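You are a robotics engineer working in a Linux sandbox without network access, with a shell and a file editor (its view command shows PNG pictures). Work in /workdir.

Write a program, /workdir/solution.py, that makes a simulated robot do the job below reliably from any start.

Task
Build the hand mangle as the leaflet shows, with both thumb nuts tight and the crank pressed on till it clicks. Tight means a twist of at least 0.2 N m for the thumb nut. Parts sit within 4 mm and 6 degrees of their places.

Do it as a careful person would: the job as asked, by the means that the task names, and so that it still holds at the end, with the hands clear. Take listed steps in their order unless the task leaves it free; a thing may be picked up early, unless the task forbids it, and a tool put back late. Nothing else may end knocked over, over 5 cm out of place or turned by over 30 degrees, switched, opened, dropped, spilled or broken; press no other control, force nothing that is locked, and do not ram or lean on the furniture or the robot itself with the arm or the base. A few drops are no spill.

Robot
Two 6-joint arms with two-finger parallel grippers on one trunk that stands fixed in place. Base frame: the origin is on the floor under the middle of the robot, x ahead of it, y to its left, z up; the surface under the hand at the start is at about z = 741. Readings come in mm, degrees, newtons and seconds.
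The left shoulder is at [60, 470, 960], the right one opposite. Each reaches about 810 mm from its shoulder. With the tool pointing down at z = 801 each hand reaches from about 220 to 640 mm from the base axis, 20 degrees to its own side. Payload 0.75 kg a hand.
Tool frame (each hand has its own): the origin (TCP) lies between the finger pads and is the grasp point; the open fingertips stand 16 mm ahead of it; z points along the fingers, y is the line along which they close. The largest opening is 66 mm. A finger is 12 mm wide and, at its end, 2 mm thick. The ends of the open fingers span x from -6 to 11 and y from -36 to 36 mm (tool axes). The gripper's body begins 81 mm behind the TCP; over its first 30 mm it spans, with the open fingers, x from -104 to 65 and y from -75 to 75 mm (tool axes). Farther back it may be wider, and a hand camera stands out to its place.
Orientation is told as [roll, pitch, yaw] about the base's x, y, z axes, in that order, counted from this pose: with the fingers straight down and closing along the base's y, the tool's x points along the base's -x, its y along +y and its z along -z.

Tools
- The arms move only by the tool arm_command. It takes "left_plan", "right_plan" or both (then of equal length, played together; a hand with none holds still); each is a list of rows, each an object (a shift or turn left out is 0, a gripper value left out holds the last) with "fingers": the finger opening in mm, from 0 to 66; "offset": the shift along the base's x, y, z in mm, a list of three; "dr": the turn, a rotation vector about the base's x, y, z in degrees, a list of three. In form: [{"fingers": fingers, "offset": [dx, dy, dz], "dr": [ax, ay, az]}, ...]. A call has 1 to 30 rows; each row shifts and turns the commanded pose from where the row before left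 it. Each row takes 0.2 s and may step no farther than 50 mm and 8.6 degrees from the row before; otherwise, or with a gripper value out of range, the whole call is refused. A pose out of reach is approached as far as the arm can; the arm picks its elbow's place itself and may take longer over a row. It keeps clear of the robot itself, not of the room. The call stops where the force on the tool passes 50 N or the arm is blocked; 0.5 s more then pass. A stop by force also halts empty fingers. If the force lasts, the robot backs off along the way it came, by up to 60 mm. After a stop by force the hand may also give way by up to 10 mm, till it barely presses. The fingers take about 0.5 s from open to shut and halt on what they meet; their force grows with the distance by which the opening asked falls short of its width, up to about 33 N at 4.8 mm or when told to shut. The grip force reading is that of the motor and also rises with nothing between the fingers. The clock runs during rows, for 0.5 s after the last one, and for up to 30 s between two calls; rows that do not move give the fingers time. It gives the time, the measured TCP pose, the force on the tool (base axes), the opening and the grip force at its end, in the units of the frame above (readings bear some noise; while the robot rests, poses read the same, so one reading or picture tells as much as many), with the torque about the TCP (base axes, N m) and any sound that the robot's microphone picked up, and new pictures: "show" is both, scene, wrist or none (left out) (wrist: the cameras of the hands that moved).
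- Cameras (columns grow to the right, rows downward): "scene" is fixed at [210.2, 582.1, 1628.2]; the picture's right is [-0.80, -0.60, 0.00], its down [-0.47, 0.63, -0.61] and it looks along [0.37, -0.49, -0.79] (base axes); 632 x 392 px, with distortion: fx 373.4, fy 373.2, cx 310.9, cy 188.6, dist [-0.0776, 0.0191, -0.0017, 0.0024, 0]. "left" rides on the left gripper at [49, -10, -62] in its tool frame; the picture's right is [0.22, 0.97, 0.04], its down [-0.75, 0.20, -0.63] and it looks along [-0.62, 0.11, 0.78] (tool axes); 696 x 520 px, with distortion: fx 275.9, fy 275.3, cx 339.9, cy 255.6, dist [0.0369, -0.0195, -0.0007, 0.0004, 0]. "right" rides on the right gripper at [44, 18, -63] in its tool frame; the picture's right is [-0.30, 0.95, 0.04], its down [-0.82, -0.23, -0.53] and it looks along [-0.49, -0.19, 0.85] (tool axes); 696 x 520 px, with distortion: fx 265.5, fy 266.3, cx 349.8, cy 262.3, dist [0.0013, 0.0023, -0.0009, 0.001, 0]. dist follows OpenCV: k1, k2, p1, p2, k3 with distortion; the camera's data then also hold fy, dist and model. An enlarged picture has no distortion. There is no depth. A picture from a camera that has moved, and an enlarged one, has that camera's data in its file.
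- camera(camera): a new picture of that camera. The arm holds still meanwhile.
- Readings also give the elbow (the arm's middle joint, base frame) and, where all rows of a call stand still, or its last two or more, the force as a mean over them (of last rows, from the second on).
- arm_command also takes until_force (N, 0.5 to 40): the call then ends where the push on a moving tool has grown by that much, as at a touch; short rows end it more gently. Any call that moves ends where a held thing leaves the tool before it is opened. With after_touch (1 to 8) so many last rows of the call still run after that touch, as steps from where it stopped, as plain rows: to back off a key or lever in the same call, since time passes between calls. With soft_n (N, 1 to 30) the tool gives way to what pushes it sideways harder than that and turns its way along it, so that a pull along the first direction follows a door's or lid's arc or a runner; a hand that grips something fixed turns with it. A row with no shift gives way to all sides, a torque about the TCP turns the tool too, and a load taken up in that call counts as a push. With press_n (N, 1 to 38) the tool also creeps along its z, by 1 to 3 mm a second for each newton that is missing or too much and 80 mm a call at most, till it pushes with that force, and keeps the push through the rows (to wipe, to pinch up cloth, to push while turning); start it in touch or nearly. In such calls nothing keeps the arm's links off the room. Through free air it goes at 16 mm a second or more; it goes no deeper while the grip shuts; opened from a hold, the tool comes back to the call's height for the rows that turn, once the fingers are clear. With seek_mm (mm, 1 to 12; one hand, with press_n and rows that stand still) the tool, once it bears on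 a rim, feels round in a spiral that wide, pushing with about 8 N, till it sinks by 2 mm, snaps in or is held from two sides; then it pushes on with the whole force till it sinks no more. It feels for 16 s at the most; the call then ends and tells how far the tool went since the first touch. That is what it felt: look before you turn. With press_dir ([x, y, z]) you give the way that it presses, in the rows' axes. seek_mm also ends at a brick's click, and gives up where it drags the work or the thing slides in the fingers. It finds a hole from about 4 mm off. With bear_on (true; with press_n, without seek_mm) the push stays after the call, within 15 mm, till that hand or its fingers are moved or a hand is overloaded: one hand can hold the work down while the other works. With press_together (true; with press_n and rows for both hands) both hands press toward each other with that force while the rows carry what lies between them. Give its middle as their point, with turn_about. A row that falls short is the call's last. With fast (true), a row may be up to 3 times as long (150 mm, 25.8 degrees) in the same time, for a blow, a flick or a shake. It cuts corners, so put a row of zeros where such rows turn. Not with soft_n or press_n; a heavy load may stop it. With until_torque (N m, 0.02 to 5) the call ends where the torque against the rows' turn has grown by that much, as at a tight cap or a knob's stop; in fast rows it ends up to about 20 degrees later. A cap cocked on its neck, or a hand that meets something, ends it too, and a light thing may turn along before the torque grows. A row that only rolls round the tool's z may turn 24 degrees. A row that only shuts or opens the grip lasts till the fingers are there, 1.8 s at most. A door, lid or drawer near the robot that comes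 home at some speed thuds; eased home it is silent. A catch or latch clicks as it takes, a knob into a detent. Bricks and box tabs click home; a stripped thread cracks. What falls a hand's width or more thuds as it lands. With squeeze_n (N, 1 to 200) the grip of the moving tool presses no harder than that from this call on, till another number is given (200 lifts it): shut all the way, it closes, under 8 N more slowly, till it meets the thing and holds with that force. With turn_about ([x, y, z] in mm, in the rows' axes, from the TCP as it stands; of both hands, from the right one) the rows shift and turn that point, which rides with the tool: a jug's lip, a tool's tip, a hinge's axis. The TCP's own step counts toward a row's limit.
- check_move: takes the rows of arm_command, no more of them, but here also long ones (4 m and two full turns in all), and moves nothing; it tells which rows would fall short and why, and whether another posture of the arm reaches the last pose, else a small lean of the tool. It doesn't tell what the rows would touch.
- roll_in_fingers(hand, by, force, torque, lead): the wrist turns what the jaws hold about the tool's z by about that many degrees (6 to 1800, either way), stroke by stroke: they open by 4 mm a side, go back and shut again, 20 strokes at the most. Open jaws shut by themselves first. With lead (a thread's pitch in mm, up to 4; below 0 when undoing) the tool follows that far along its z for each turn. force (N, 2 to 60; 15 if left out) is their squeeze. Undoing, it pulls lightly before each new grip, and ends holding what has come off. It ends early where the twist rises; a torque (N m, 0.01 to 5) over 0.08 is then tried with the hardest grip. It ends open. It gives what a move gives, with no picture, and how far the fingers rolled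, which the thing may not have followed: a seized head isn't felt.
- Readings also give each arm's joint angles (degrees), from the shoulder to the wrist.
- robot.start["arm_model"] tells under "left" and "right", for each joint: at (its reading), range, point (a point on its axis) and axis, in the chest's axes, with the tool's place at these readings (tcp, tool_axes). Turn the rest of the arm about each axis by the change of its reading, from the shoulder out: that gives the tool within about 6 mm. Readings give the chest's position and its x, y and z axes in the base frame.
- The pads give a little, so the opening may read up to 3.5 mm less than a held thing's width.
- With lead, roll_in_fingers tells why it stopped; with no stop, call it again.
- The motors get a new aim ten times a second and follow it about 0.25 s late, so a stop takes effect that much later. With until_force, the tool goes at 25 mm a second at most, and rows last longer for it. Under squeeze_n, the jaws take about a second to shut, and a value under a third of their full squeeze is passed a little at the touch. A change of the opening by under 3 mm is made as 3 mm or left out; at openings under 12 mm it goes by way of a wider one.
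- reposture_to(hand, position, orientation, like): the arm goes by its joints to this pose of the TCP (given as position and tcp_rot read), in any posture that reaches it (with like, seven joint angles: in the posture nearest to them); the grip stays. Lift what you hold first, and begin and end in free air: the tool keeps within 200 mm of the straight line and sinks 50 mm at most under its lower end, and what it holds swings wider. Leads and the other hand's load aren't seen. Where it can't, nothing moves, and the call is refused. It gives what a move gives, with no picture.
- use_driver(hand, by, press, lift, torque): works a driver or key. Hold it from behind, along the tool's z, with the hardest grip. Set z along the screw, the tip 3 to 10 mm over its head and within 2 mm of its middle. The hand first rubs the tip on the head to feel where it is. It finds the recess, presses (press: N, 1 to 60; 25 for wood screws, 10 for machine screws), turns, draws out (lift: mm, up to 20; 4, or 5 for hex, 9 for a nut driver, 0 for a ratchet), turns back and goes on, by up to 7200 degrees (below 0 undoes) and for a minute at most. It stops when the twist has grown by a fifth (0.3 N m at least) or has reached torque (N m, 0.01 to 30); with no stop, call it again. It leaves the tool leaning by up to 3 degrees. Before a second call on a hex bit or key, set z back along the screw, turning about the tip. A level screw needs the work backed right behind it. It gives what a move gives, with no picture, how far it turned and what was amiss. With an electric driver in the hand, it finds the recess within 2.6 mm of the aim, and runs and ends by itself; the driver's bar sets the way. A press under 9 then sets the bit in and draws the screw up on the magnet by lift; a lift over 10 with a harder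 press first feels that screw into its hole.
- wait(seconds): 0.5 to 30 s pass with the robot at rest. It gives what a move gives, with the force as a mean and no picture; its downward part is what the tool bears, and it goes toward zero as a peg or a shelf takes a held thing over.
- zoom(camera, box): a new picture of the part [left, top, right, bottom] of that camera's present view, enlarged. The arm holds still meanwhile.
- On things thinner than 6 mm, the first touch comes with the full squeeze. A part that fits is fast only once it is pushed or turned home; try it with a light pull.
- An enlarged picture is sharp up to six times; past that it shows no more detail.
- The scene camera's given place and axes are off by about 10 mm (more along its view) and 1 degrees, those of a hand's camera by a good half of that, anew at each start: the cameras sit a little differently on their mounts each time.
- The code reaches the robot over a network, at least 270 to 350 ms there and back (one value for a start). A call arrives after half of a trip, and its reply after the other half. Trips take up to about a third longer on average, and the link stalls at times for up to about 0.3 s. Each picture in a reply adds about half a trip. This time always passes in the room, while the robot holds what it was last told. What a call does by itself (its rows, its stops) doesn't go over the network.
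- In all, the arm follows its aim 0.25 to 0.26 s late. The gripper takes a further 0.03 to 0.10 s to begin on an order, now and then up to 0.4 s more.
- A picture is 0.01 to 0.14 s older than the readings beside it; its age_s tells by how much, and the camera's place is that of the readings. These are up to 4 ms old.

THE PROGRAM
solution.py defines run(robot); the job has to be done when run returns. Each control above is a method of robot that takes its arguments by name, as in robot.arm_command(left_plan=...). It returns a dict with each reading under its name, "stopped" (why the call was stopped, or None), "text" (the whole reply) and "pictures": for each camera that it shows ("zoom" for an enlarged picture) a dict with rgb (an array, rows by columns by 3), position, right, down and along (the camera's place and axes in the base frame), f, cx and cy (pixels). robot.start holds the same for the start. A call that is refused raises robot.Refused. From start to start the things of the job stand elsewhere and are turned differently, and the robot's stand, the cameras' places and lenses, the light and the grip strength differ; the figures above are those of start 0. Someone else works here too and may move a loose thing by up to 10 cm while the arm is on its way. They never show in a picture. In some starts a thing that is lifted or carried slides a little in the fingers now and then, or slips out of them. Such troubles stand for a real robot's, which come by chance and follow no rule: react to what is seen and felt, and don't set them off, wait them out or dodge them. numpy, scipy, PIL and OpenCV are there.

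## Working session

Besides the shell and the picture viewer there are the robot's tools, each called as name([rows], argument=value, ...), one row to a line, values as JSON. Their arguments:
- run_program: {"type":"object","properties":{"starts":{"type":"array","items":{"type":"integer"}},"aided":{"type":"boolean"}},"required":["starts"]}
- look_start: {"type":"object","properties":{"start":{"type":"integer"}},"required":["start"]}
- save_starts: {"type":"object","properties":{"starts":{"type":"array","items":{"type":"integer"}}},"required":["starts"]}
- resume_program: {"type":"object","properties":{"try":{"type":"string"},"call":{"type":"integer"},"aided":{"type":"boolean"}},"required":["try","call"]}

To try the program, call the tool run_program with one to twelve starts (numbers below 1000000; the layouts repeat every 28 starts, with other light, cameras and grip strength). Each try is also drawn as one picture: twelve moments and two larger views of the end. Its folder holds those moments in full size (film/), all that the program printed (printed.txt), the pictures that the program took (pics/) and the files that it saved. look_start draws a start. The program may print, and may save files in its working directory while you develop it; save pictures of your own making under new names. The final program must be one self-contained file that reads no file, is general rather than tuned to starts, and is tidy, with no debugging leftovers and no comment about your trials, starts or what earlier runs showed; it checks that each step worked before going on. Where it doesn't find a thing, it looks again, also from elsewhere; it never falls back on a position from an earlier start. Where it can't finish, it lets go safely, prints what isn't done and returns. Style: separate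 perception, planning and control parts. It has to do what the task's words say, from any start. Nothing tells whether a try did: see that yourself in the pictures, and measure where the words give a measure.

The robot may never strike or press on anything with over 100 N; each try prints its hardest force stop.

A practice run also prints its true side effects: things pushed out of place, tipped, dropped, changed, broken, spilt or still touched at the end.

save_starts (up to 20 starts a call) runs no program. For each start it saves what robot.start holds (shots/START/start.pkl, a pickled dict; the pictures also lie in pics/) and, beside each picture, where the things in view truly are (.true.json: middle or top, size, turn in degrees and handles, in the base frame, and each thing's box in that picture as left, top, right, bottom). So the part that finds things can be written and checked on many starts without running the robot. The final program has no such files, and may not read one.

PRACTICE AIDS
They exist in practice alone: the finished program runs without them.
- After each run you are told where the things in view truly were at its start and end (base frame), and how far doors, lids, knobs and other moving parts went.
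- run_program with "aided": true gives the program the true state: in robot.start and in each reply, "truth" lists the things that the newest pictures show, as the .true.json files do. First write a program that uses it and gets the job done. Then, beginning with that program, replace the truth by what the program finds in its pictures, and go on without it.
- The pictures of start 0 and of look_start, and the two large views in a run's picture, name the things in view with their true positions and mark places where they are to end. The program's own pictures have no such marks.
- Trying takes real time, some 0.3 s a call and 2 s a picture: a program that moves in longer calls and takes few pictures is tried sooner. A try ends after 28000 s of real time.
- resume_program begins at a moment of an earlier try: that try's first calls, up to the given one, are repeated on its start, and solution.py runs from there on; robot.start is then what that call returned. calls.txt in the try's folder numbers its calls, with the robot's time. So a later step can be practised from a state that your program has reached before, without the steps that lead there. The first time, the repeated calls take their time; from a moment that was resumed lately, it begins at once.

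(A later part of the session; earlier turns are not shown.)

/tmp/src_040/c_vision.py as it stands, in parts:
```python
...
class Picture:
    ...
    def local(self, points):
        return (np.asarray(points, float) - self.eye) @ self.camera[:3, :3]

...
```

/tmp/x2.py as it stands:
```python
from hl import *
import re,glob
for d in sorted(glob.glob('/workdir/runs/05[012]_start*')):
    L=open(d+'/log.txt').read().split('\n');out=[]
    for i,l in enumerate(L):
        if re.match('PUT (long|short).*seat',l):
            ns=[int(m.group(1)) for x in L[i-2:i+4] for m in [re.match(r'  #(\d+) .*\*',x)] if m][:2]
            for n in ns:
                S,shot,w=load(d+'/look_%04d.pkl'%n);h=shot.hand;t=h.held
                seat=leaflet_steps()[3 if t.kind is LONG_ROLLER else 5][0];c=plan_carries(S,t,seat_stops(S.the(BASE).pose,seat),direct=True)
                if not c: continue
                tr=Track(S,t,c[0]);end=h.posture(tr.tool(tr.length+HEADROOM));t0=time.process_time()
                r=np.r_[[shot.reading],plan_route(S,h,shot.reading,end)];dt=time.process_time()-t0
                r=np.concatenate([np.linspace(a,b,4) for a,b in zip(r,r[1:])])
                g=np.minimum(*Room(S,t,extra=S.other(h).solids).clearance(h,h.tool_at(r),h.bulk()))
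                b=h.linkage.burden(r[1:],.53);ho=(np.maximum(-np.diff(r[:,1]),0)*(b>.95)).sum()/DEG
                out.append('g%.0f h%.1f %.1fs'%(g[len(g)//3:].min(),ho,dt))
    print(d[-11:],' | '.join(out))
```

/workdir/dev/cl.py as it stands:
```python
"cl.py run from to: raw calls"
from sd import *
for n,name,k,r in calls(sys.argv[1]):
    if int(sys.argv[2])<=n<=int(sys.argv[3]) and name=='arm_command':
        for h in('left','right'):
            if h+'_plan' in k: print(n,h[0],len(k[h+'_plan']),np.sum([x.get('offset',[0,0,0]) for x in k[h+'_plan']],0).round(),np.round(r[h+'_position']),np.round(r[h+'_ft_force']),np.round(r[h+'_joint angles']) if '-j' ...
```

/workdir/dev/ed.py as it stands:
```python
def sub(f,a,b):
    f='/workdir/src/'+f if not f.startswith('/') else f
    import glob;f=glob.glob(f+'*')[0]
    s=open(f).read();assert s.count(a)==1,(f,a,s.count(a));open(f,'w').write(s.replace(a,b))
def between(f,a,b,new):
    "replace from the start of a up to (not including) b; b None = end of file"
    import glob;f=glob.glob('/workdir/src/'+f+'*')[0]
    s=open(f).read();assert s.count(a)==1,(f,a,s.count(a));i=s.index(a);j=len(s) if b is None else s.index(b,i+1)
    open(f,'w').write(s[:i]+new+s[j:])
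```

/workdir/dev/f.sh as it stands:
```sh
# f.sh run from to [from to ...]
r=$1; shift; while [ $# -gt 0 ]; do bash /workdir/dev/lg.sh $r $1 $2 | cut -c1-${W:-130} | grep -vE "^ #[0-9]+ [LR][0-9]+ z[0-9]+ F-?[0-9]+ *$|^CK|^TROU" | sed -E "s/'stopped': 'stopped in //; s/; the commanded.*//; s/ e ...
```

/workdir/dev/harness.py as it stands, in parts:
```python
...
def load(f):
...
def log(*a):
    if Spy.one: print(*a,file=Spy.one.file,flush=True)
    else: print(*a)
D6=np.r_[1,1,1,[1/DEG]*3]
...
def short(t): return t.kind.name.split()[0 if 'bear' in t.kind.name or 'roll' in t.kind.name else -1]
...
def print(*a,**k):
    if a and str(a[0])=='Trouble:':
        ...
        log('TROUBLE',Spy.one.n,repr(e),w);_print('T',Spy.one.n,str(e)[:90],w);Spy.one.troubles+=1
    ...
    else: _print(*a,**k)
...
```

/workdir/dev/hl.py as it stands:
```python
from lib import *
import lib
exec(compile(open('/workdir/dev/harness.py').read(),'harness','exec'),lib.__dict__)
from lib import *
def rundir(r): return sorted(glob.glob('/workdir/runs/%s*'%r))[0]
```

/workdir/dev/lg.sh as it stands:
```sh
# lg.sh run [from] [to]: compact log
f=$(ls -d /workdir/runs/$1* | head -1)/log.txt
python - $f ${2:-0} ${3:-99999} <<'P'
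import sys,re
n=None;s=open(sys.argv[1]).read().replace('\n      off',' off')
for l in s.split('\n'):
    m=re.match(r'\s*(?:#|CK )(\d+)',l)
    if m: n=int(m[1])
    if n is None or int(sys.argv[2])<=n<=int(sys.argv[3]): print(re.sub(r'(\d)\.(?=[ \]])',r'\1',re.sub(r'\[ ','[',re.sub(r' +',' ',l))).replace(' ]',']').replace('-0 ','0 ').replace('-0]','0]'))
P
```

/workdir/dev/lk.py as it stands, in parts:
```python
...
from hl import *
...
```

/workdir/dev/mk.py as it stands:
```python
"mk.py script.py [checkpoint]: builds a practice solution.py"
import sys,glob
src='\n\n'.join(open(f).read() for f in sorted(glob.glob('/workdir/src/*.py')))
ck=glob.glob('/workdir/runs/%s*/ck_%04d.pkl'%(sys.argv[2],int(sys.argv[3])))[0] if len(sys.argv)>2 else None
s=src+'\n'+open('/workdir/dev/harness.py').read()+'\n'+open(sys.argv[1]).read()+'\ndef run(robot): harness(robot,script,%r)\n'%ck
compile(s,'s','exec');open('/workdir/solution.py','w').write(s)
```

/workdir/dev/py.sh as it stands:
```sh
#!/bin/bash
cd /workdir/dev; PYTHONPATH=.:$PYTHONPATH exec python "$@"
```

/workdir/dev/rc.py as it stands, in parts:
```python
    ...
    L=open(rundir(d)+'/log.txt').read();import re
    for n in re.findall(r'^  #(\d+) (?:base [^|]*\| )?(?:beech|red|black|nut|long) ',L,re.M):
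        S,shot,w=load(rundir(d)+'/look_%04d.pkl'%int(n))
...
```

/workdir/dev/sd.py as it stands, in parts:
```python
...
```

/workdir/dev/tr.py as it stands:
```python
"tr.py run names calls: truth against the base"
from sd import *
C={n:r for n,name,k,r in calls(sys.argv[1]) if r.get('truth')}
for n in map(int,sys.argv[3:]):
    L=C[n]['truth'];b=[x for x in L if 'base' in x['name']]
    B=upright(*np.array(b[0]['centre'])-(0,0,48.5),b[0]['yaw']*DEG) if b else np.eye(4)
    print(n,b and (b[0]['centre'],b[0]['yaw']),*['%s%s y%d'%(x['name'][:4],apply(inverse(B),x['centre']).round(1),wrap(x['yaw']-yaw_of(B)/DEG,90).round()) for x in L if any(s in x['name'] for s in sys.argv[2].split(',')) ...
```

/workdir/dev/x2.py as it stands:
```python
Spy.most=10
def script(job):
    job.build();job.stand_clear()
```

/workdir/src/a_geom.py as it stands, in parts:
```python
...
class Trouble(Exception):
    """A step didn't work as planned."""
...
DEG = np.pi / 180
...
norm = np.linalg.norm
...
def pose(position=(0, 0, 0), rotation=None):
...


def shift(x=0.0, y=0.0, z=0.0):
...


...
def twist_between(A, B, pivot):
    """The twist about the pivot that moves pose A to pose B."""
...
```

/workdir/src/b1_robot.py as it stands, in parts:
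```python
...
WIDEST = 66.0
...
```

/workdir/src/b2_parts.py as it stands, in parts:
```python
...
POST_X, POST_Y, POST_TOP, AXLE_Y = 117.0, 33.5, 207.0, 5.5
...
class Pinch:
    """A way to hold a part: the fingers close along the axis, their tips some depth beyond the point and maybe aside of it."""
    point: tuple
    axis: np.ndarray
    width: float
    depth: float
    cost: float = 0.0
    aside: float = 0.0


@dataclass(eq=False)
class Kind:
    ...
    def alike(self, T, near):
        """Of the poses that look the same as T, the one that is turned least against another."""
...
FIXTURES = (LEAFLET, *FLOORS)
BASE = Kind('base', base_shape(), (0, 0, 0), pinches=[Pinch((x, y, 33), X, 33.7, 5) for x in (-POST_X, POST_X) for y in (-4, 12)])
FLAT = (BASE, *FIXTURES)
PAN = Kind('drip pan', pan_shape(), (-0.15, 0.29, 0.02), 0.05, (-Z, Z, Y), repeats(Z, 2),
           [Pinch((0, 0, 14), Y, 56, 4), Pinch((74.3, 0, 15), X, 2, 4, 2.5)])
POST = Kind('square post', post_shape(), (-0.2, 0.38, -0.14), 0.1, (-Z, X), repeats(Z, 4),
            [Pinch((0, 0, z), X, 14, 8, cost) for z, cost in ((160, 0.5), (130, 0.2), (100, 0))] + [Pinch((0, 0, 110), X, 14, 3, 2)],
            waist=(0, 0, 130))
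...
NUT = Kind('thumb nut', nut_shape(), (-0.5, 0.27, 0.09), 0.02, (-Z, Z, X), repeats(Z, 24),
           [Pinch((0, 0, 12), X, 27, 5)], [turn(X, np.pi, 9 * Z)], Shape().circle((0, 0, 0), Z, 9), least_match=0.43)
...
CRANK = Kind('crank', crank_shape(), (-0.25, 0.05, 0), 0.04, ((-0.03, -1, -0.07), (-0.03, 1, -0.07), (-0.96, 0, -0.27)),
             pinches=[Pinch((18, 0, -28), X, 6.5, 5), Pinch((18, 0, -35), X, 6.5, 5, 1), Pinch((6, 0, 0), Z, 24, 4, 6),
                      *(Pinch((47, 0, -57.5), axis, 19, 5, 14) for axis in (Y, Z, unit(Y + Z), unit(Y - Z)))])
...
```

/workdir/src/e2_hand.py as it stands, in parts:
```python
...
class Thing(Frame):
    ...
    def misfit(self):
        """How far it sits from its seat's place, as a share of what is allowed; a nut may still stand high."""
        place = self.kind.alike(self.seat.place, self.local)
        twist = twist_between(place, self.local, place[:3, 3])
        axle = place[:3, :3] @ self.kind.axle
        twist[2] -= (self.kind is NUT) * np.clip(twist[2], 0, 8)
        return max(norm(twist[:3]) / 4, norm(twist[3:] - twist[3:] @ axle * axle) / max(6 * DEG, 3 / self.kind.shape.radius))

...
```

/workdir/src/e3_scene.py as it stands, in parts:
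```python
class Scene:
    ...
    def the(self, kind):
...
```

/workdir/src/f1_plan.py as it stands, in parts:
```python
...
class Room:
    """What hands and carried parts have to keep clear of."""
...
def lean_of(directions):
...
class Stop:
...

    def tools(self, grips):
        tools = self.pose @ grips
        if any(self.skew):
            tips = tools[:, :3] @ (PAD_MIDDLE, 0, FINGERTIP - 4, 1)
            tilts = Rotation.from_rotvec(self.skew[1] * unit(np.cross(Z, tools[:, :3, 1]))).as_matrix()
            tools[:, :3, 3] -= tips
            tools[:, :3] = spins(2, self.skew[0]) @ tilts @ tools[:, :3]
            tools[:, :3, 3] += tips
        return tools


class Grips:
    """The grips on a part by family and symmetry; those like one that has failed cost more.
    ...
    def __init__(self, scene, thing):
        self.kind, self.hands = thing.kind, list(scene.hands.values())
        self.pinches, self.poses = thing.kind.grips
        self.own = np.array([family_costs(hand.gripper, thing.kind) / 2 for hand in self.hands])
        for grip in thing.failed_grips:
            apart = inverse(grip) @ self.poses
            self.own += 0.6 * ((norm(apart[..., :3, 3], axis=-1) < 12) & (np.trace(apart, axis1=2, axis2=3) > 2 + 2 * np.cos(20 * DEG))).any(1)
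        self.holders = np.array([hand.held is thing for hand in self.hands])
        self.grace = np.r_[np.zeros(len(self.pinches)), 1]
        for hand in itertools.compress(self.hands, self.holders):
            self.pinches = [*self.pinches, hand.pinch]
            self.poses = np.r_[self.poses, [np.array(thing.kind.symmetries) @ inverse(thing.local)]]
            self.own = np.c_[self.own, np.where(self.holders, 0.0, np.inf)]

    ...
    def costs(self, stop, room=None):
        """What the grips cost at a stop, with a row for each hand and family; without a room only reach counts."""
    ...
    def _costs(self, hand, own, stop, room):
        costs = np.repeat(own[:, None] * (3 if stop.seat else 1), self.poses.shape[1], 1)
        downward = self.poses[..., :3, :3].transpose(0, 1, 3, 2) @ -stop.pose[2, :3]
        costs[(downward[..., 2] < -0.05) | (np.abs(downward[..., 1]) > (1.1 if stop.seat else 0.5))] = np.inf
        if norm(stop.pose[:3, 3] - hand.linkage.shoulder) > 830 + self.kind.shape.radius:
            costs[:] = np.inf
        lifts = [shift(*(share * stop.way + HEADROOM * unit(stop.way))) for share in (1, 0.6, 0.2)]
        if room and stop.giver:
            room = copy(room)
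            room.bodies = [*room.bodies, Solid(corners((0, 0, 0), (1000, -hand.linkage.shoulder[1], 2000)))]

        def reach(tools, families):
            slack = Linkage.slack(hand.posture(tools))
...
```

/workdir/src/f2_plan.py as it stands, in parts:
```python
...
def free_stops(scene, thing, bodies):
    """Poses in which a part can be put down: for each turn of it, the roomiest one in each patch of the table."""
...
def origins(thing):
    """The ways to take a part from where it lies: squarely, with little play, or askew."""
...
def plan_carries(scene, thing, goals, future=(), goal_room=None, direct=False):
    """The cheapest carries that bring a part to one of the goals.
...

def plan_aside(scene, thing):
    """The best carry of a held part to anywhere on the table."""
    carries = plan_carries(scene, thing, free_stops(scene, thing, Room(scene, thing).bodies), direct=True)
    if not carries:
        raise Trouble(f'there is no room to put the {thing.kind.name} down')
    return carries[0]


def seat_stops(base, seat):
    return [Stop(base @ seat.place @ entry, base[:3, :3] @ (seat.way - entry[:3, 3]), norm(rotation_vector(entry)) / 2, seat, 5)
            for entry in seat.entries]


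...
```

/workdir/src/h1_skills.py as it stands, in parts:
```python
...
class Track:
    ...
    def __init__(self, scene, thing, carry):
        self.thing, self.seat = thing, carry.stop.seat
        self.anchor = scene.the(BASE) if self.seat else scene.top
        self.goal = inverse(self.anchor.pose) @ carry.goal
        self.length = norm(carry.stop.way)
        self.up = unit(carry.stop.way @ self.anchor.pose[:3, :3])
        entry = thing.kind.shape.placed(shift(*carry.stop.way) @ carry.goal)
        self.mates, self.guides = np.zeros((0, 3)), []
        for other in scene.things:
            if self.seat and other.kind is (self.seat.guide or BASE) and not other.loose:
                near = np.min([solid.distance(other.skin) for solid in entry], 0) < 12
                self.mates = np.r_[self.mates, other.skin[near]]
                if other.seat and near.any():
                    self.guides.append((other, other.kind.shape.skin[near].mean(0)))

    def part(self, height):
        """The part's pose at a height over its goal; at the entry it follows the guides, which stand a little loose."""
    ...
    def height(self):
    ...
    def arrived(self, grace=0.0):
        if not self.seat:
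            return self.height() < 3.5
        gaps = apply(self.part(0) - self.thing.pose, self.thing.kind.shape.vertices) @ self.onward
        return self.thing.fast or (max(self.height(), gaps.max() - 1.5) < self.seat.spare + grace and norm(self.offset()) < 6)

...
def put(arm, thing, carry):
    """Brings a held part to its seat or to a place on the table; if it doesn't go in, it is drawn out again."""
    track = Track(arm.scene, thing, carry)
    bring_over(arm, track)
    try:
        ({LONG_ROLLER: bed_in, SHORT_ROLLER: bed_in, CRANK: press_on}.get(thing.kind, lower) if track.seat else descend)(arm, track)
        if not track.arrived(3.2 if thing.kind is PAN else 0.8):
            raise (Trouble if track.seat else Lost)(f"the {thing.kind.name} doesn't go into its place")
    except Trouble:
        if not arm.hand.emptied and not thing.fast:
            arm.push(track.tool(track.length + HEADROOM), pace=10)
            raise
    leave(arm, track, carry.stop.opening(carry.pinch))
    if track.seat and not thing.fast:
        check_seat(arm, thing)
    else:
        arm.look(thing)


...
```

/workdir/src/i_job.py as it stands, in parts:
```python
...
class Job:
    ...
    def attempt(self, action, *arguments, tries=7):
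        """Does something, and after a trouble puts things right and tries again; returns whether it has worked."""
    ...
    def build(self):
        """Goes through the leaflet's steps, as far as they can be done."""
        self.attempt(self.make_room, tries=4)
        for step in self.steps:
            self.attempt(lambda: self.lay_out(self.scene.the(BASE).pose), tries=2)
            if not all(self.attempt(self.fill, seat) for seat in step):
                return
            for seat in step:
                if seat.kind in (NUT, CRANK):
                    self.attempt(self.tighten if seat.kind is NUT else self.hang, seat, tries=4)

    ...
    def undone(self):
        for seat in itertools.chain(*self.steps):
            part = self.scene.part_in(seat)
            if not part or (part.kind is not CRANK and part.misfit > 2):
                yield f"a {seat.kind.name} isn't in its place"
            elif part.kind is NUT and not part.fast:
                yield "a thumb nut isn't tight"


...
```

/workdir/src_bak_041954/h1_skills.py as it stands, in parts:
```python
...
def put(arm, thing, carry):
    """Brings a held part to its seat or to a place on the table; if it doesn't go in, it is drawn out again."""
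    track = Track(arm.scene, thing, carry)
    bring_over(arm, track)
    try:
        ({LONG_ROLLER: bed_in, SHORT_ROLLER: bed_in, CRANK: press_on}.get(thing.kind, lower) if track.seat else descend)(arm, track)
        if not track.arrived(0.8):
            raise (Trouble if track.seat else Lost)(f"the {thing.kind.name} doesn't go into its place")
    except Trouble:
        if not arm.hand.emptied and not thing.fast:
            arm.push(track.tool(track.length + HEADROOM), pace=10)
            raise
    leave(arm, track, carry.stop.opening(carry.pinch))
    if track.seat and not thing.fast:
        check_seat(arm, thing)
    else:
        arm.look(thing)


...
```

```bash
cd /workdir/dev; cat > /tmp/e1.py <<'EOF'
from ed import *
sub('b2',"pinches=[Pinch((x, y, 33), X, 33.7, 5) for x in (-POST_X, POST_X) for y in (-4, 12)])","pinches=[Pinch((x, y, 33), X, 33.7, 5, 2 - y / 14) for x in (-POST_X, POST_X) for y in (-4, 12, 28)])")
sub('i_',"self.attempt(self.make_room, tries=4)","self.attempt(self.make_room, tries=6)")
EOF
./py.sh /tmp/e1.py; W=120 bash f.sh 052_start16 188 233 | sed -E 's/base [^|]*\| //' | paste - - ;  python lk.py 052 16:197 16:205 16:211 16:233 >/dev/null 2>&1; ls ../runs/052_start16/look_0[12]* | tail -22 | sed 's/.*look_//' | tr '\n' ' '
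```

```text
 #188 pan 80/428 | bar 78/520	 #189 L5 z776 F3 off -1.2,0.4,-1.8
 #190 L1 z775 F9 w2.0 	 #191 L4 z807 F-5 off 1.1,0.9,-0.4
 #192 pan* 87/389 d0.3,1.6 | bar 68/615 d0.8,0.8	PUT pan left pinch (74.3, 0, 15) skew [0 0] lean 0/1 from [596.6 115.2 781.7] to [416.4 -33.9 755.9] seat t434
 #194 pan* 86/389	 #196 pan* 88/389
 #198 pan* 85/272	 #199 L6 z791 F2 offR 1.7,0.5,0.5
 #200 pan* 86/269	 miss 2.5 h 4.8 2.1,0.6,0.0
 #201 L5 z789 F2 offR 0.1,2.3,-1.3	 #202 pan* 85/271 d0.8,0.1
 miss 2.7 h 2.9 0.5,2.5,0.0	 #203 L5 z792 F2 offR 1.8,0.2,2.5
 #204 pan* 88/267	 miss 2.3 h 6.9 2.2,-0.1,0.0
 #205 L2 z783 F6 off -0.1,0.1,1.9	 #206 L1 z782 F12 off 0.2,-0.3,6.6
 #207 pan* 86/380 d0.8,0.4	 arrived False h 3.4 [0.2 0.7 3.4 0.3 -0.1 0.3]
 #208 L14 z783 F-2 off 2.4,-1.6,4.4	 #209 pan* 81/376 d1.3,0.8
 arrived False h 5.2 [0.8 2.1 5.3 1 -1 -0.6]	 #210 L14 z783 F-3 off 2.4,-1.9,5.1
 #211 pan* 86/372 d1.0,0.4	 arrived False h 5.3 [1.1 2.3 5.3 0.6 -0.5 -0.5]
 #212 L6 z787 F1 offR -0.5,-1.3,-0.3	 #213 pan* 88/383 d0.7,0.8
 miss 1.3 h 3.2 0.1,-1.1,0.0 r0.8	 #214 L2 z783 F8 off 3.0,-2.1,7.9 r1.0
 #215 pan* 86/367 d1.0,0.8	 arrived False h 6.3 [0.9 2.7 6.3 0.1 -0.6 -0.6]
 #216 L14 z782 F-3 off 1.9,-1.2,3.1	 #217 pan* 84/364 d1.0,0.5
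 arrived False h 6.5 [0.6 2.5 6.6 0.7 -0.5 0.2]	 #218 L14 z782 F-3 off 3.2,0.1,3.7
 #219 pan* 78>85/365	 arrived False h 6.6 [-0.9 2.4 6.6 0.9 -0.6 -0.3]
 #220 L6 z788 F9 offR 2.6,0.5,2.6	 #221 pan* 88/361 d0.8,1.1
 miss 4.6 h 6.9 4.0,0.4,0.1 r1.7	 #222 L5 z788 F7 offR 1.5,0.8,3.4
 #223 pan* 87/361	 miss 2.7 h 7.5 2.2,1.1,0.0
 #224 L5 z784 F2 offR 1.0,-0.0,-0.3	 #225 pan* 86/359 d0.5,1.1
 miss 2.2 h 4.4 1.1,-0.0,-0.0 r1.2	 #226 L2 z782 F0 off 2.0,-1.4,8.3 r0.8
 #227 pan* 70>90/359 d6.5,2.4	 arrived False h 13.0 [-1.2 -0.2 12.9 0.5 -2.9 -0.2]
 #228 L15 z784 F-2 off 1.4,-0.4,2.4	 #229 pan* 70>89/239 d4.3,8.1
 arrived False h 15.0 [1.2 4.4 14.5 -7.7 -1 -0.4]	 #230 L16 z783 F-2 off 0.8,-1.9,4.1 r0.7
 #231 pan* 93/233 d1.5,3.1	 arrived False h 13.9 [0.8 0.9 13.9 -1.7 2 -1.4]
 arrived False h 13.9 [0.8 0.9 13.9 -1.7 2 -1.4]	 #232 L2 z789 F-5 off -0.8,-0.3,-0.6
 #233 pan* 92/239 d1.6,2.1	
0194.pkl 0196.pkl 0198.pkl 0200.pkl 0202.pkl 0204.pkl 0207.pkl 0209.pkl 0211.pkl 0213.pkl 0215.pkl 0217.pkl 0219.pkl 0221.pkl 0223.pkl 0225.pkl 0227.pkl 0229.pkl 0231.pkl 0233.pkl 0234.pkl 0256.pkl 
```

```bash
cd /workdir/dev; python tr.py 052_start16 pan 192 204 207 209 215 219 227 231 | cut -c30-100;  python cl.py 052_start16 205 208; python gap.py 052_start16 207:206 2>&1 | cut -c1-250; python lk.py 052 -2 16:204 16:207 16:219 16:231 >/dev/null 2>&1
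```

```text
108.0) drip[-194.7  133.3   47.5] y-11
108.0) drip[-0.3  7.3 32.5] y0
108.0) drip[ 0.4  5.4 22.5] y1
108.0) drip[ 1.   6.6 23.5] y-1
108.0) drip[ 1.   6.6 22.5] y-1
108.0) drip[-0.9  6.  22.5] y0
108.0) drip[ 1.3  5.7 22.5] y0
108.0) drip[ 1.3  5.7 23.5] y-1
205 l 2 [ -2.  -0. -11.] [432.  27. 783.] [-9. 10.  6.]  
206 l 1 [ 0. -0. -5.] [432.  26. 782.] [-10.  13.  12.]  
208 l 14 [ 6. -4. 26.] [434.  25. 783.] [ 11. -12.  -2.]  
207:206 F [-9.8 12.7 12.1] Ftool [-13.4  -9.2 -11.8] nearest point of force line [ 9.9 -8.6 -4.4] up [-0.03, 0.01, -1.0]
   [('-0.2', 'pan4', [8.0, -2.0, 15.0, 1.0]), ('2.0', 'pan0', [8.0, -2.0, 15.0, 1.0]), ('2.0', 'base4', [8.0, -2.0, 15.0, 1.0]), ('7.5', 'base0', [8.0, -2.0, 15.0, 1.0])]
   tips in part [[73.5, 6.9, 3.9], [73.4, -4.6, 3.6]] z [-0.01, 0.03, -1.0]
```

View /workdir/m.png

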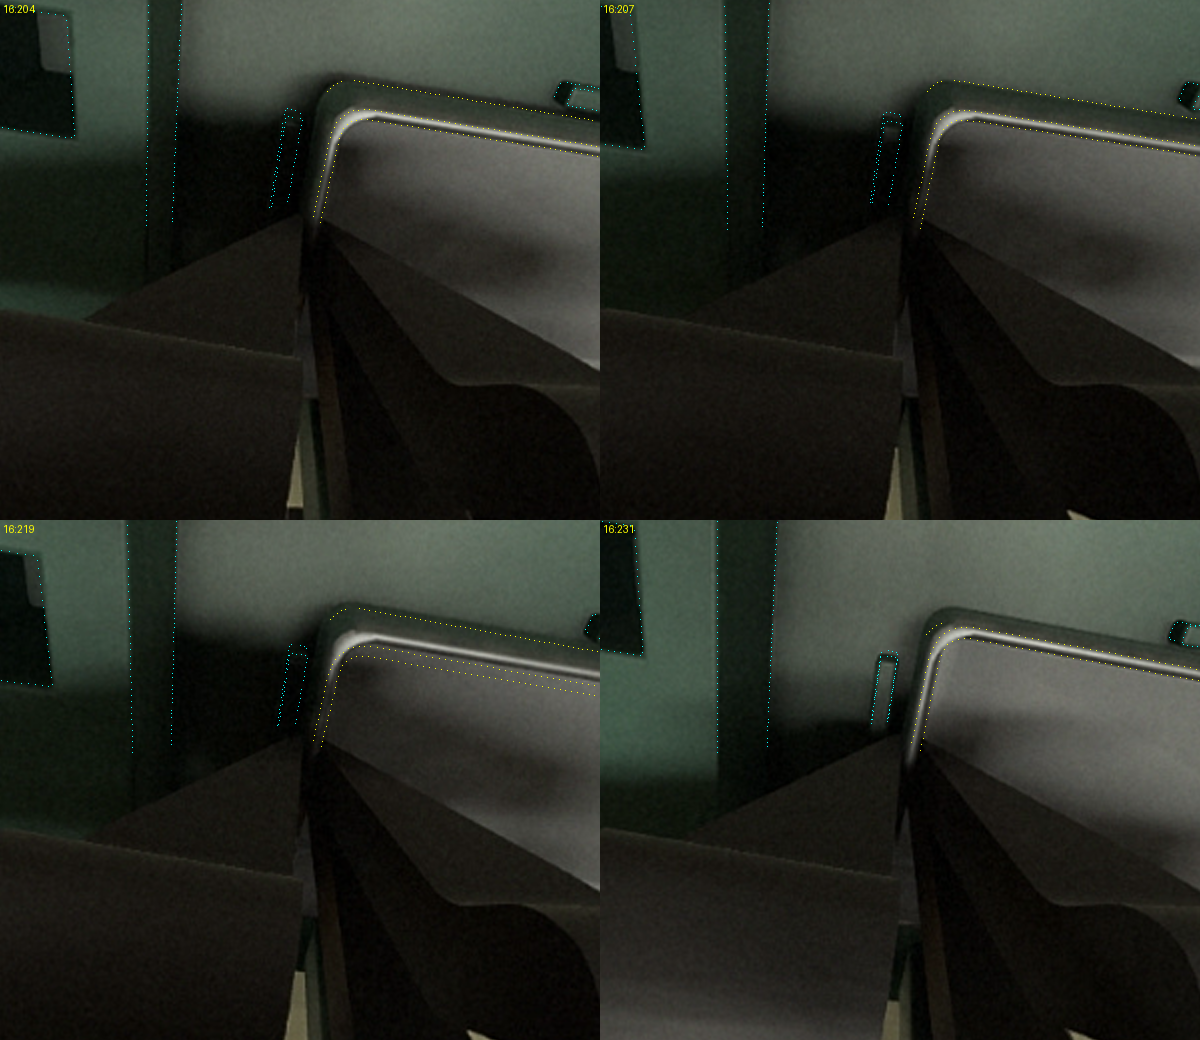

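```bash
cd /workdir/dev; cat > /tmp/e1.py <<'EOF'
from ed import *
sub('b2',"Pinch((74.3, 0, 15), X, 2, 4, 2.5)","Pinch((74.3, 0, 15), X, 2, 4, 11)")
sub('f1',"np.where(self.holders, 0.0, np.inf)]","np.where(self.holders, hand.pinch.cost / 2, np.inf)]")
sub('h1',"return self.height() < 3.5\n","return self.height() < 2.7 + grace\n")
between('f2','def plan_aside','def seat_stops','''def plan_aside(scene, thing):
    """The best carry of a held part to anywhere on the table, or to just above it if the fingers stand out too far."""
    stops = free_stops(scene, thing, Room(scene, thing).bodies)
    for rise in (0, 8, 16):
        for carry in plan_carries(scene, thing, [replace(stop, pose=shift(z=rise) @ stop.pose) for stop in stops], direct=True):
            return carry
    raise Trouble(f'there is no room to put the {thing.kind.name} down')


''')
EOF
./py.sh /tmp/e1.py; cat > /tmp/x.py <<'EOF'
from hl import *
import glob,re
for d in ('051_start10','051_start12','052_start15','052_start17'):
    job=load(sorted(glob.glob('/workdir/runs/%s/ck_*'%d))[-1])
    print(d,[(short(t),round(t.misfit,1),twist_between(t.kind.alike(t.seat.place,t.local),t.local,t.local[:3,3])*D6) for t in job.scene.things if t.seat and t.misfit>.9])
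for d in sorted(glob.glob('/workdir/runs/05[012]_start*')):
    n=re.findall(r'CK (\d+) pan',open(d+'/log.txt').read())
    if not n: continue
    job=load(d+'/ck_%04d.pkl'%int(n[0]));S=job.scene
    print(d[-7:],[(c.hand.name,c.pinch.width,int(lean_of((c.source.pose@c.grip)[:3,2])/DEG),c.source.toll,c.goal[:2,3].round()) for c in plan_carries(S,S.the(PAN),seat_stops(S.the(BASE).pose,job.steps[0][0]))])
S,shot,w=load('/workdir/runs/052_start16/look_0234.pkl');print(plan_aside(S,S.the(PAN)).goal[:3,3],S.level)
EOF
./py.sh /tmp/x.py | sed 's/np.float..//g; s/array//g'
```

```text
051_start10 [('red', (1.3), ([ 3.9, -2.7, -0.8, -1. ,  0.1, -7.9])), ('spring', (0.9), ([-0.3, -0.3,  3.6, -0.1, -0.1,  0. ]))]
051_start12 [('washer', (1.0), ([-2.4,  1. ,  3.1, -0.1, -1.2, -0. ]))]
052_start15 [('nut', (1.0), ([-0.6, -3.7,  3.9, -1.7, -2.1, -0.2]))]
052_start17 [('post', (2.9), ([10.5,  4.6, -0.4, -1.2,  0.1,  0.2])), ('nut', (1.1), ([ 4.1,  1.7,  3.2,  0.6,  0.7, -0. ]))]
start10 [('left', 56, 7, 0.0, ([427.,  10.]))]
start11 [('left', 56, 22, 0.0, ([678., 476.])), ('left', 56, 14, (5.888889), ([446., -26.]))]
start12 [('left', 56, 7, 0.0, ([435.,  13.]))]
_start9 [('left', 56, 15, 0.0, ([399., -35.]))]
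start14 [('left', 2, 22, 0.0, ([370.,  98.])), ('left', 56, 7, (7.0), ([472.,  51.]))]
start15 [('left', 56, 7, 0.0, ([414., -39.]))]
start16 [('left', 56, 14, 7.0, ([416., -34.]))]
start17 [('left', 56, 7, 0.0, ([417.,  -9.]))]
[496.  168.  757.9] 743.6978637338875
```

```bash
cd /workdir/dev; cat > /tmp/e1.py <<'EOF'
from ed import *
sub('f1',"""    def tools(self, grips):
""",'''    def spans(self, pinch):
        """Whether the fingers open wide enough, askew as they are."""
        yaw, tilt = np.abs(self.skew)
        return pinch.width / np.cos(yaw) + 12 * np.tan(yaw) + 24 * tilt < WIDEST - 9

    def tools(self, grips):
''')
sub('f1',"""        if norm(stop.pose[:3, 3] - hand.linkage.shoulder) > 830""","""        if any(stop.skew):
            costs[[not stop.spans(pinch) for pinch in self.pinches]] = np.inf
        if norm(stop.pose[:3, 3] - hand.linkage.shoulder) > 830""")
EOF
./py.sh /tmp/e1.py; ./py.sh /tmp/x.py | sed 's/np.float..//g; s/array//g' | grep "^start16"; grep -E "post [0-9>/]+ d([2-9]|[0-9][0-9])\.|^CK" ../runs/052_start17/log.txt | tail -16 | sed -E 's/(#[0-9]+) .*(post [^|]*).*/\1 \2/' | tr '\n' ';'
```

```text
start16 [('left', 2, 1, 0.0, ([416., -34.]))]
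CK 495 black;CK 533 spring;CK 562 spring;CK 591 bar;CK 620 washer;CK 650 washer;  #664 post 95/32 d2.1,0.2 ;CK 676 nut;CK 703 nut;CK 731 tighten;CK 802 tighten;CK 864 crank;  #877 post 51/226 d10.9,0.6 ;CK 915 hang;CK 951 shelf;CK 977 end;
```

```bash
cd /workdir/dev; cat > /tmp/e1.py <<'EOF'
from ed import *
sub('i_',"(part.kind is not CRANK and part.misfit > 2)","(part.kind not in (POST, CRANK) and part.misfit > 2)")
EOF
./py.sh /tmp/e1.py; cat > /tmp/x.py <<'EOF'
from hl import *
import re
d='/workdir/runs/052_start16';n=re.findall(r'CK (\d+) pan',open(d+'/log.txt').read())
job=load(d+'/ck_%04d.pkl'%int(n[0]));S=job.scene;t=S.the(PAN);g=Grips(S,t);room=Room(S,t)
w=np.tile([p.width for p in g.pinches],2)
def c(st): x=g.costs(st,room).min(1);return x[w==2].min(),x[w==56].min()
print('src',c(origins(t)[0]),'seat',c(seat_stops(S.the(BASE).pose,job.steps[0][0])[0]))
st=free_stops(S,t,room.bodies);print(len(st))
for s in sorted([(sum(c(s))+s.toll,*c(s),s.toll,*s.pose[:2,3]) for s in st])[:5]: print(np.array(s))
EOF
./py.sh /tmp/x.py | sed 's/np.float..//g; s/array//g'
```

```text
src ((5.562996479366508), (2.5388084686523458)) seat ((16.98530296157011), (0.9379383152405358))
203
[  10.8    5.6    0.1    5.   552.  -126. ]
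[  10.8    5.6    0.1    5.   552.  -112. ]
[  10.8    5.6    0.1    5.   566.  -224. ]
[  10.8    5.6    0.1    5.   566.  -126. ]
[  10.8    5.6    0.1    5.   594.  -238. ]
```

```bash
cd /workdir/dev; cat >> /tmp/x.py <<'EOF'
a=g.costs(origins(t)[0],room).min(1);b=g.costs(seat_stops(S.the(BASE).pose,job.steps[0][0])[0],room).min(1)
print('direct',(a+b).min())
R=[]
for s in st:
    x=g.costs(s,room).min(1);R.append(((a+x).min()+(x+b).min()+s.toll,(a+x).min(),(x+b).min(),s.toll,*s.pose[:2,3]))
for s in sorted(R)[:3]: print(np.array(s))
print([(c.hand.name,c.pinch.width,c.goal[:2,3]) for c in plan_carries(S,t,seat_stops(S.the(BASE).pose,job.steps[0][0]))])
EOF
./py.sh /tmp/x.py | tail -5; grep -E "^CK [0-9]+ pan" ../runs/052_start16/log.txt
```

```text
direct 22.571234268106792
[ 35.3   5.9  22.6   6.7 496.  168. ]
[ 46.2  13.8  25.6   6.9 538.    0. ]
[   inf    inf    1.2    5.   552.  -182. ]
[('left', 2, array([416.4, -33.9]))]
CK 182 pan
CK 233 pan
CK 255 pan
CK 275 pan
```

```bash
cd /workdir/dev; cat > /tmp/e1.py <<'EOF'
from ed import *
sub('b2',"Pinch((74.3, 0, 15), X, 2, 4, 11)","Pinch((74.3, 0, 16), X, 2, 4, 11, blur=3.5)")
sub('b2','''    """A way to hold a part: the fingers close along the axis, their tips some depth beyond the point and maybe aside of it."""
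''','''    """A way to hold a part: the fingers close along the axis, their tips some depth beyond the point and maybe aside of it.

    Where the camera then sees only a corner of the part, that may seem higher than it is, by the blur.
    """
''')
sub('b2',"    aside: float = 0.0\n","    aside: float = 0.0\n    blur: float = 0.0\n")
sub('h1',"return self.height() < 2.7 + grace\n","return self.height() < self.spare + grace\n")
sub('h1',"< self.seat.spare + grace and","< self.spare + grace and")
sub('h1',"        self.length = norm(carry.stop.way)\n","        self.length = norm(carry.stop.way)\n        self.spare = (self.seat.spare if self.seat else 2.7) + carry.pinch.blur\n")
sub('h1',"track.arrived(3.2 if thing.kind is PAN else 0.8)","track.arrived(0.8)")
sub('e2',"        twist[2] -= (self.kind is NUT) * np.clip(twist[2], 0, 8)\n","        twist[2] += {NUT: -1, PAN: 1.3}.get(self.kind, 0) * np.clip(twist[2], 0, 8)\n")
sub('e2',"a nut may still stand high.","a nut may still stand high, the pan less than others.")
EOF
./py.sh /tmp/e1.py; W=130 bash f.sh 052_start17 731 864 | grep -E "off|0\.[36]" | grep -v "R2[789] z[0-9]* F-\?[0-9]* {'until_torque': 0.3} *$" | grep -v "L2[789] z[0-9]* F-\?[0-9]* {'until_torque': 0.3} *$"| grep -v "|" | sed 's/.until_torque.: //' | cut -c1-60 | paste - - -; W=150 bash f.sh 052_start17 326 333; grep "^SURVEY" ../runs/052_start17/log.txt | cut -c1-200; python lk.py 052 17:332 >/dev/null
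```

```text
 #743 L2 z983 F-3 off 1.3,2.1,-3.2	 #744 L3 z968 F3 off -0.0,0.8,-0.0	 #750 L2 z986 F-4 off 0.2,0.2,0.3
 #751 L3 z968 F4 off -0.3,-0.9,0.9	 #767 L2 z986 F-4 off -2.0,-1.6,2.8	 #768 L3 z965 F3 off 1.1,0.2,0.4
 #774 L2 z979 F-3 off 1.5,0.8,-3.5	 #775 L3 z967 F2 off 0.3,0.3,2.8	 #781 L2 z984 F-5 off -1.6,-1.5,2.1
 #782 L3 z963 F4 off 1.1,1.0,-0.6	 #788 L2 z981 F-5 off 1.0,0.9,-0.4	 #789 L3 z968 F2 off -0.1,-0.1,4.5
 #795 L1 z982 F-4 off 0.2,-0.5,1.2	 #796 L3 z963 F3 off -0.6,-0.5,-0.2	 #798 L28 z962 F4 {0.3} {row 22 (left hand): the torque grew
 #799 L1 z963 F-5 {0.6} 	 #800 L1 z963 F-6 {0.6} 	 #813 R2 z987 F-4 off -1.7,2.6,-2.4
 #814 R3 z969 F3 off -0.5,0.8,-1.8	 #830 R2 z989 F-4 off -1.0,-0.1,0.2	 #831 R3 z970 F2 off 0.3,0.2,-0.5
 #847 R2 z987 F-4 off 0.3,-0.5,-0.1	 #848 R3 z968 F2 off -0.1,0.2,-0.8	 #860 R28 z971 F-3 {0.3} {row 22 (right hand): the torque gr
 #861 R1 z971 F-2 {0.6} 	 #862 R1 z971 F0 {0.6} 	
 #326 base 86/168 | red 82/248 d0.5,0.7 | post 90/127 | long 56/261 | beech 63/43
 seated [-0.1 -0.5 -0.2 -0.1 -0.6 0.4]
PICK red right pinch (0, -36, 34) skew [0 0] lean 7/7 from [411.5 -543.4 748.9] to [474.7 -113.9 826.5] seat t581
 #327 R1 z909 F-4 w44.2 
 #329 red 94/238 d0.9,0.3
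 #330 R4 z824 F3 off -1.8,-1.3,-1.0
 #331 red 20>40/304
 #332 R4 z870 F-4 off 1.6,0.4,0.6

SURVEY gone [] new [] missing []
SURVEY gone [('red', array([ 399.3, -536.3,  770.7]))] new [('red', array([ 451.9, -572.9,  768.6]), 1)] missing []
SURVEY gone [('red', array([ 452. , -572.8,  768.7]))] new [('red', array([ 451.3, -571.8,  769.6]), 0)] missing []Traceback (most recent call last):
  File "/workdir/dev/lk.py", line 5, in <module>
    k,_,n=n.rpartition(':');S,shot,w=load(rundir(sys.argv[1]+('_start'+k if k else ''))+'/look_%04d.pkl'%int(n))
                                     ~~~~^^^^^^^^^^^^^^^^^^^^^^^^^^^^^^^^^^^^^^^^^^^^^^^^^^^^^^^^^^^^^^^^^^^^^^^
  File "harness", line 18, in load
    o=Outline(pic,sh,T,screens,900)
     ^^^^^^^^^^^^
FileNotFoundError: [Errno 2] No such file or directory: '/workdir/runs/052_start17/look_0332.pkl'
```

```bash
cd /workdir/dev; python mk.py x2.py; ls *.py | tr '\n' ' '
```

```text
armfit.py armlib.py ba0.py cal0.py cal1.py cal2.py cl.py col.py cr.py crank.py d3.py det0.py det1.py det2.py det3.py ed.py fake.py fake2.py fe0.py fing0.py fit2.py fitbase.py fitparts.py fm.py fm0.py fm1.py fm2.py fp.py fx0.py fx1.py fx2.py gap.py hand.py hand2.py hand3.py harness.py hl.py jit.py kp.py lag.py layouts.py lib.py lk.py mini.py mk.py mm.py ms.py ph.py pick_survey.py pl0.py plot.py rc.py rc2.py retable.py run_survey.py sd.py servo_t.py servo_t2.py servo_t3.py servo_t4.py servo_t5.py show.py st.py st2.py st3.py stitch.py sv.py sw.py t1.py t2.py t3.py t4.py top.py top2.py tops.py tq.py tr.py v1.py why.py x1.py x2.py x3.py x4.py x5.py zm.py 
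```

run_program(starts=[18,19,42,44], aided=true)

```text
start 18: the program ran to its end; ended at 1811 s after 926 calls; force stops 0; side effects: none; picture: runs/053_start18/film.png
truly, at the start (base frame, mm): mangle base middle [466.0, 59.0, 796.0], turned -86.0 degrees; drip pan middle [515.0, 298.0, 763.0], turned -173.0 degrees; feed shelf middle [294.0, 199.0, 759.0], turned -68.0 degrees; top bar middle [422.0, 360.0, 760.0], turned -166.0 degrees; long axle roller middle [407.0, 415.0, 775.0], turned -82.0 degrees; short axle roller middle [399.0, 490.0, 775.0], turned -82.0 degrees; square post middle [578.0, -162.0, 851.0], turned 93.0 degrees; beech bearing middle [640.0, -303.0, 767.0], turned 13.0 degrees; red bearing middle [480.0, -245.0, 775.0], turned -92.0 degrees; black bearing middle [501.0, -164.0, 765.0], turned 56.0 degrees; pressure spring middle [447.0, -291.0, 767.0], turned 57.0 degrees; thick washer middle [380.0, -305.0, 763.0], turned 114.0 degrees; square post middle [581.0, -227.0, 851.0], turned 7.0 degrees; beech bearing middle [472.0, -452.0, 764.0], turned 168.0 degrees; red bearing middle [325.0, 50.0, 769.0], turned -70.0 degrees; black bearing middle [300.0, -90.0, 759.0], turned -67.0 degrees
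truly, at the end (base frame, mm): mangle base middle [430.0, 48.0, 796.0], turned -94.0 degrees; drip pan middle [436.0, 46.0, 769.0], turned -94.0 degrees; feed shelf middle [380.0, 52.0, 839.0], turned 86.0 degrees; top bar middle [462.0, 45.0, 928.0], turned 86.0 degrees; long axle roller middle [434.0, 34.0, 825.0], turned -4.0 degrees; short axle roller middle [435.0, 47.0, 869.0], turned -4.0 degrees; beech bearing middle [456.0, 163.0, 809.0], turned -95.0 degrees; red bearing middle [440.0, -71.0, 847.0], turned -94.0 degrees; black bearing middle [441.0, -70.0, 881.0], turned -96.0 degrees; beech bearing middle [440.0, -70.0, 809.0], turned -94.0 degrees; red bearing middle [457.0, 163.0, 847.0], turned -96.0 degrees; black bearing middle [457.0, 163.0, 881.0], turned -96.0 degrees; thumb nut middle [454.0, -71.0, 947.0], turned -46.0 degrees; mangle crank middle [422.0, -132.0, 798.0], turned 176.0 degrees; roller board middle [412.0, 381.0, 752.0], turned -82.0 degrees
[]
calls 926 time 1811.3 cpu 260 MB 402

start 19: the program ran to its end; ended at 2058 s after 1038 calls; force stops 0; side effects: none; picture: runs/053_start19/film.png
truly, at the start (base frame, mm): mangle base middle [527.0, 28.0, 787.0], turned -80.0 degrees; drip pan middle [466.0, 233.0, 755.0], turned -168.0 degrees; feed shelf middle [352.0, 31.0, 746.0], turned -34.0 degrees; top bar middle [430.0, 287.0, 752.0], turned -171.0 degrees; long axle roller middle [408.0, 435.0, 767.0], turned 99.0 degrees; short axle roller middle [418.0, 361.0, 767.0], turned 99.0 degrees; square post middle [661.0, -191.0, 842.0], turned -88.0 degrees; beech bearing middle [334.0, -239.0, 755.0], turned 163.0 degrees; red bearing middle [525.0, -212.0, 767.0], turned 89.0 degrees; black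 bearing middle [688.0, -340.0, 756.0], turned -163.0 degrees; pressure spring middle [539.0, -308.0, 759.0], turned 164.0 degrees; thick washer middle [465.0, -335.0, 755.0], turned 90.0 degrees; square post middle [665.0, -256.0, 842.0], turned 93.0 degrees; beech bearing middle [584.0, -262.0, 761.0], turned -32.0 degrees; red bearing middle [436.0, -277.0, 767.0], turned -114.0 degrees; black bearing middle [614.0, -167.0, 756.0], turned 121.0 degrees
truly, at the end (base frame, mm): mangle base middle [421.0, 17.0, 787.0], turned -80.0 degrees; drip pan middle [427.0, 17.0, 761.0], turned 100.0 degrees; feed shelf middle [372.0, 7.0, 830.0], turned -80.0 degrees; top bar middle [453.0, 22.0, 919.0], turned 100.0 degrees; long axle roller middle [428.0, 4.0, 816.0], turned 10.0 degrees; short axle roller middle [426.0, 19.0, 861.0], turned 10.0 degrees; beech bearing middle [418.0, 136.0, 800.0], turned -82.0 degrees; red bearing middle [418.0, 136.0, 839.0], turned -82.0 degrees; black bearing middle [460.0, -95.0, 873.0], turned -80.0 degrees; pressure spring middle [432.0, 138.0, 898.0], turned -119.0 degrees; square post middle [474.0, -92.0, 849.0], turned -170.0 degrees; beech bearing middle [459.0, -95.0, 800.0], turned -80.0 degrees; red bearing middle [460.0, -95.0, 839.0], turned -80.0 degrees; black bearing middle [419.0, 136.0, 873.0], turned -82.0 degrees; pressure spring middle [474.0, -93.0, 898.0], turned -157.0 degrees; thick washer middle [474.0, -93.0, 928.0], turned -36.0 degrees
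T 126 the right camera doesn't show the square post in its place pick>reach_for>close_in>look
T 331 stopped in row 5 (left hand): the held thing left the tool; the commanded pose is now the  pick>glide>push
[]
calls 1038 time 2058.3 cpu 249 MB 410

start 42: the program ran to its end; ended at 426 s after 195 calls; force stops 1, the hardest at 50 N; side effects: mangle drip is still touched; picture: runs/053_start42/film.png
truly, at the start (base frame, mm): mangle base middle [566.0, 18.0, 798.0], turned -107.0 degrees; drip pan middle [679.0, 225.0, 766.0], turned 172.0 degrees; feed shelf middle [439.0, 192.0, 760.0], turned 118.0 degrees; top bar middle [598.0, 301.0, 763.0], turned 170.0 degrees; long axle roller middle [649.0, 452.0, 778.0], turned 75.0 degrees; short axle roller middle [627.0, 381.0, 778.0], turned 75.0 degrees; square post middle [578.0, -189.0, 853.0], turned 90.0 degrees; beech bearing middle [447.0, -485.0, 766.0], turned 113.0 degrees; red bearing middle [500.0, -271.0, 778.0], turned 105.0 degrees; black bearing middle [295.0, -471.0, 761.0], turned 84.0 degrees; pressure spring middle [419.0, -298.0, 770.0], turned -167.0 degrees; thick washer middle [374.0, -282.0, 766.0], turned -85.0 degrees; square post middle [588.0, -262.0, 853.0], turned -4.0 degrees; beech bearing middle [210.0, -395.0, 766.0], turned -15.0 degrees; red bearing middle [343.0, -124.0, 778.0], turned 158.0 degrees; black bearing middle [451.0, -233.0, 767.0], turned -87.0 degrees
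truly, at the end (base frame, mm): mangle base middle [463.0, 53.0, 798.0], turned -108.0 degrees; drip pan middle [267.0, 500.0, 1092.0], turned -2.0 degrees; feed shelf middle [600.0, 558.0, 757.0], turned 165.0 degrees; top bar middle [598.0, 301.0, 763.0], turned 170.0 degrees; long axle roller middle [649.0, 452.0, 778.0], turned 75.0 degrees; short axle roller middle [627.0, 381.0, 778.0], turned 75.0 degrees; square post middle [578.0, -189.0, 853.0], turned 90.0 degrees; beech bearing middle [447.0, -485.0, 766.0], turned 113.0 degrees; red bearing middle [500.0, -271.0, 778.0], turned 105.0 degrees; black bearing middle [295.0, -471.0, 761.0], turned 84.0 degrees; pressure spring middle [419.0, -298.0, 770.0], turned -167.0 degrees; thick washer middle [374.0, -282.0, 766.0], turned -85.0 degrees; square post middle [588.0, -262.0, 853.0], turned -4.0 degrees; beech bearing middle [210.0, -395.0, 766.0], turned -15.0 degrees; red bearing middle [343.0, -124.0, 778.0], turned 158.0 degrees; black bearing middle [451.0, -233.0, 767.0], turned -87.0 degrees
T 133 stopped in row 5 (left hand): the force on the tool passed its limit at 50 N (the readings put>lower>line_up>run_up
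T 155 no hand gets a useful hold of the drip pan 
T 155 there is no room to put the drip pan down free_hands>lay_aside>plan_aside
T 175 no hand gets a useful hold of the drip pan 
T 175 there is no room to put the drip pan down free_hands>lay_aside>plan_aside
T 195 no hand gets a useful hold of the drip pan 
T 195 there is no room to put the drip pan down free_hands>lay_aside>plan_aside
T 195 there is no room to put the drip pan down stand_clear>free_hands>lay_aside>plan_aside
["a drip pan isn't in its place", "a square post isn't in its place", "a square post isn't in its place"]
calls 195 time 425.5 cpu 101 MB 341

start 44: the program ran to its end; ended at 2471 s after 1316 calls; force stops 0; side effects: none; picture: runs/053_start44/film.png
truly, at the start (base frame, mm): mangle base middle [544.0, -99.0, 793.0], turned -110.0 degrees; drip pan middle [596.0, 104.0, 760.0], turned -29.0 degrees; feed shelf middle [418.0, 111.0, 756.0], turned -114.0 degrees; top bar middle [552.0, 197.0, 757.0], turned 151.0 degrees; long axle roller middle [597.0, 336.0, 772.0], turned 68.0 degrees; short axle roller middle [567.0, 267.0, 772.0], turned 68.0 degrees; square post middle [580.0, -340.0, 848.0], turned 78.0 degrees; beech bearing middle [261.0, -273.0, 761.0], turned 174.0 degrees; red bearing middle [401.0, -323.0, 773.0], turned 31.0 degrees; black bearing middle [376.0, -177.0, 756.0], turned 13.0 degrees; pressure spring middle [398.0, -415.0, 764.0], turned -130.0 degrees; thick washer middle [353.0, -424.0, 760.0], turned -92.0 degrees; square post middle [569.0, -379.0, 848.0], turned 165.0 degrees; beech bearing middle [480.0, -364.0, 767.0], turned 165.0 degrees; red bearing middle [413.0, -97.0, 767.0], turned 17.0 degrees; black bearing middle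 [330.0, -41.0, 756.0], turned -83.0 degrees
truly, at the end (base frame, mm): mangle base middle [417.0, -30.0, 793.0], turned -104.0 degrees; drip pan middle [423.0, -33.0, 766.0], turned 76.0 degrees; feed shelf middle [426.0, -626.0, 752.0], turned -1.0 degrees; top bar middle [450.0, -36.0, 925.0], turned -104.0 degrees; long axle roller middle [427.0, -14.0, 867.0], turned -14.0 degrees; short axle roller middle [423.0, -28.0, 822.0], turned 166.0 degrees; square post middle [478.0, 76.0, 855.0], turned 75.0 degrees; beech bearing middle [465.0, 80.0, 806.0], turned -108.0 degrees; red bearing middle [409.0, -147.0, 845.0], turned -104.0 degrees; black bearing middle [409.0, -146.0, 878.0], turned -108.0 degrees; pressure spring middle [422.0, -150.0, 904.0], turned 48.0 degrees; square post middle [422.0, -151.0, 856.0], turned 165.0 degrees; beech bearing middle [408.0, -148.0, 806.0], turned -106.0 degrees; red bearing middle [465.0, 81.0, 845.0], turned -108.0 degrees; black bearing middle [465.0, 81.0, 878.0], turned -108.0 degrees; pressure spring middle [477.0, 78.0, 904.0], turned -179.0 degrees
T 451 the fingers are held up on their way round the black bearing pick>reach_for>close_in
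T 930 the crank doesn't click on put>press_on
T 963 the crank doesn't click on put>press_on
T 1049 the crank doesn't click on put>press_on
T 1086 the crank doesn't click on put>press_on
T 1173 stopped in row 4 (right hand): the arm was blocked (hand on something outside); the comman put>press_on>press
T 1223 stopped in row 4 (right hand): the arm was blocked (hand on something outside); the comman put>press_on>press
T 1309 stopped in row 4 (right hand): the arm was blocked (hand on something outside); the comman put>press_on>press
["a crank isn't in its place", "a feed shelf isn't in its place"]
calls 1316 time 2470.4 cpu 290 MB 380
```

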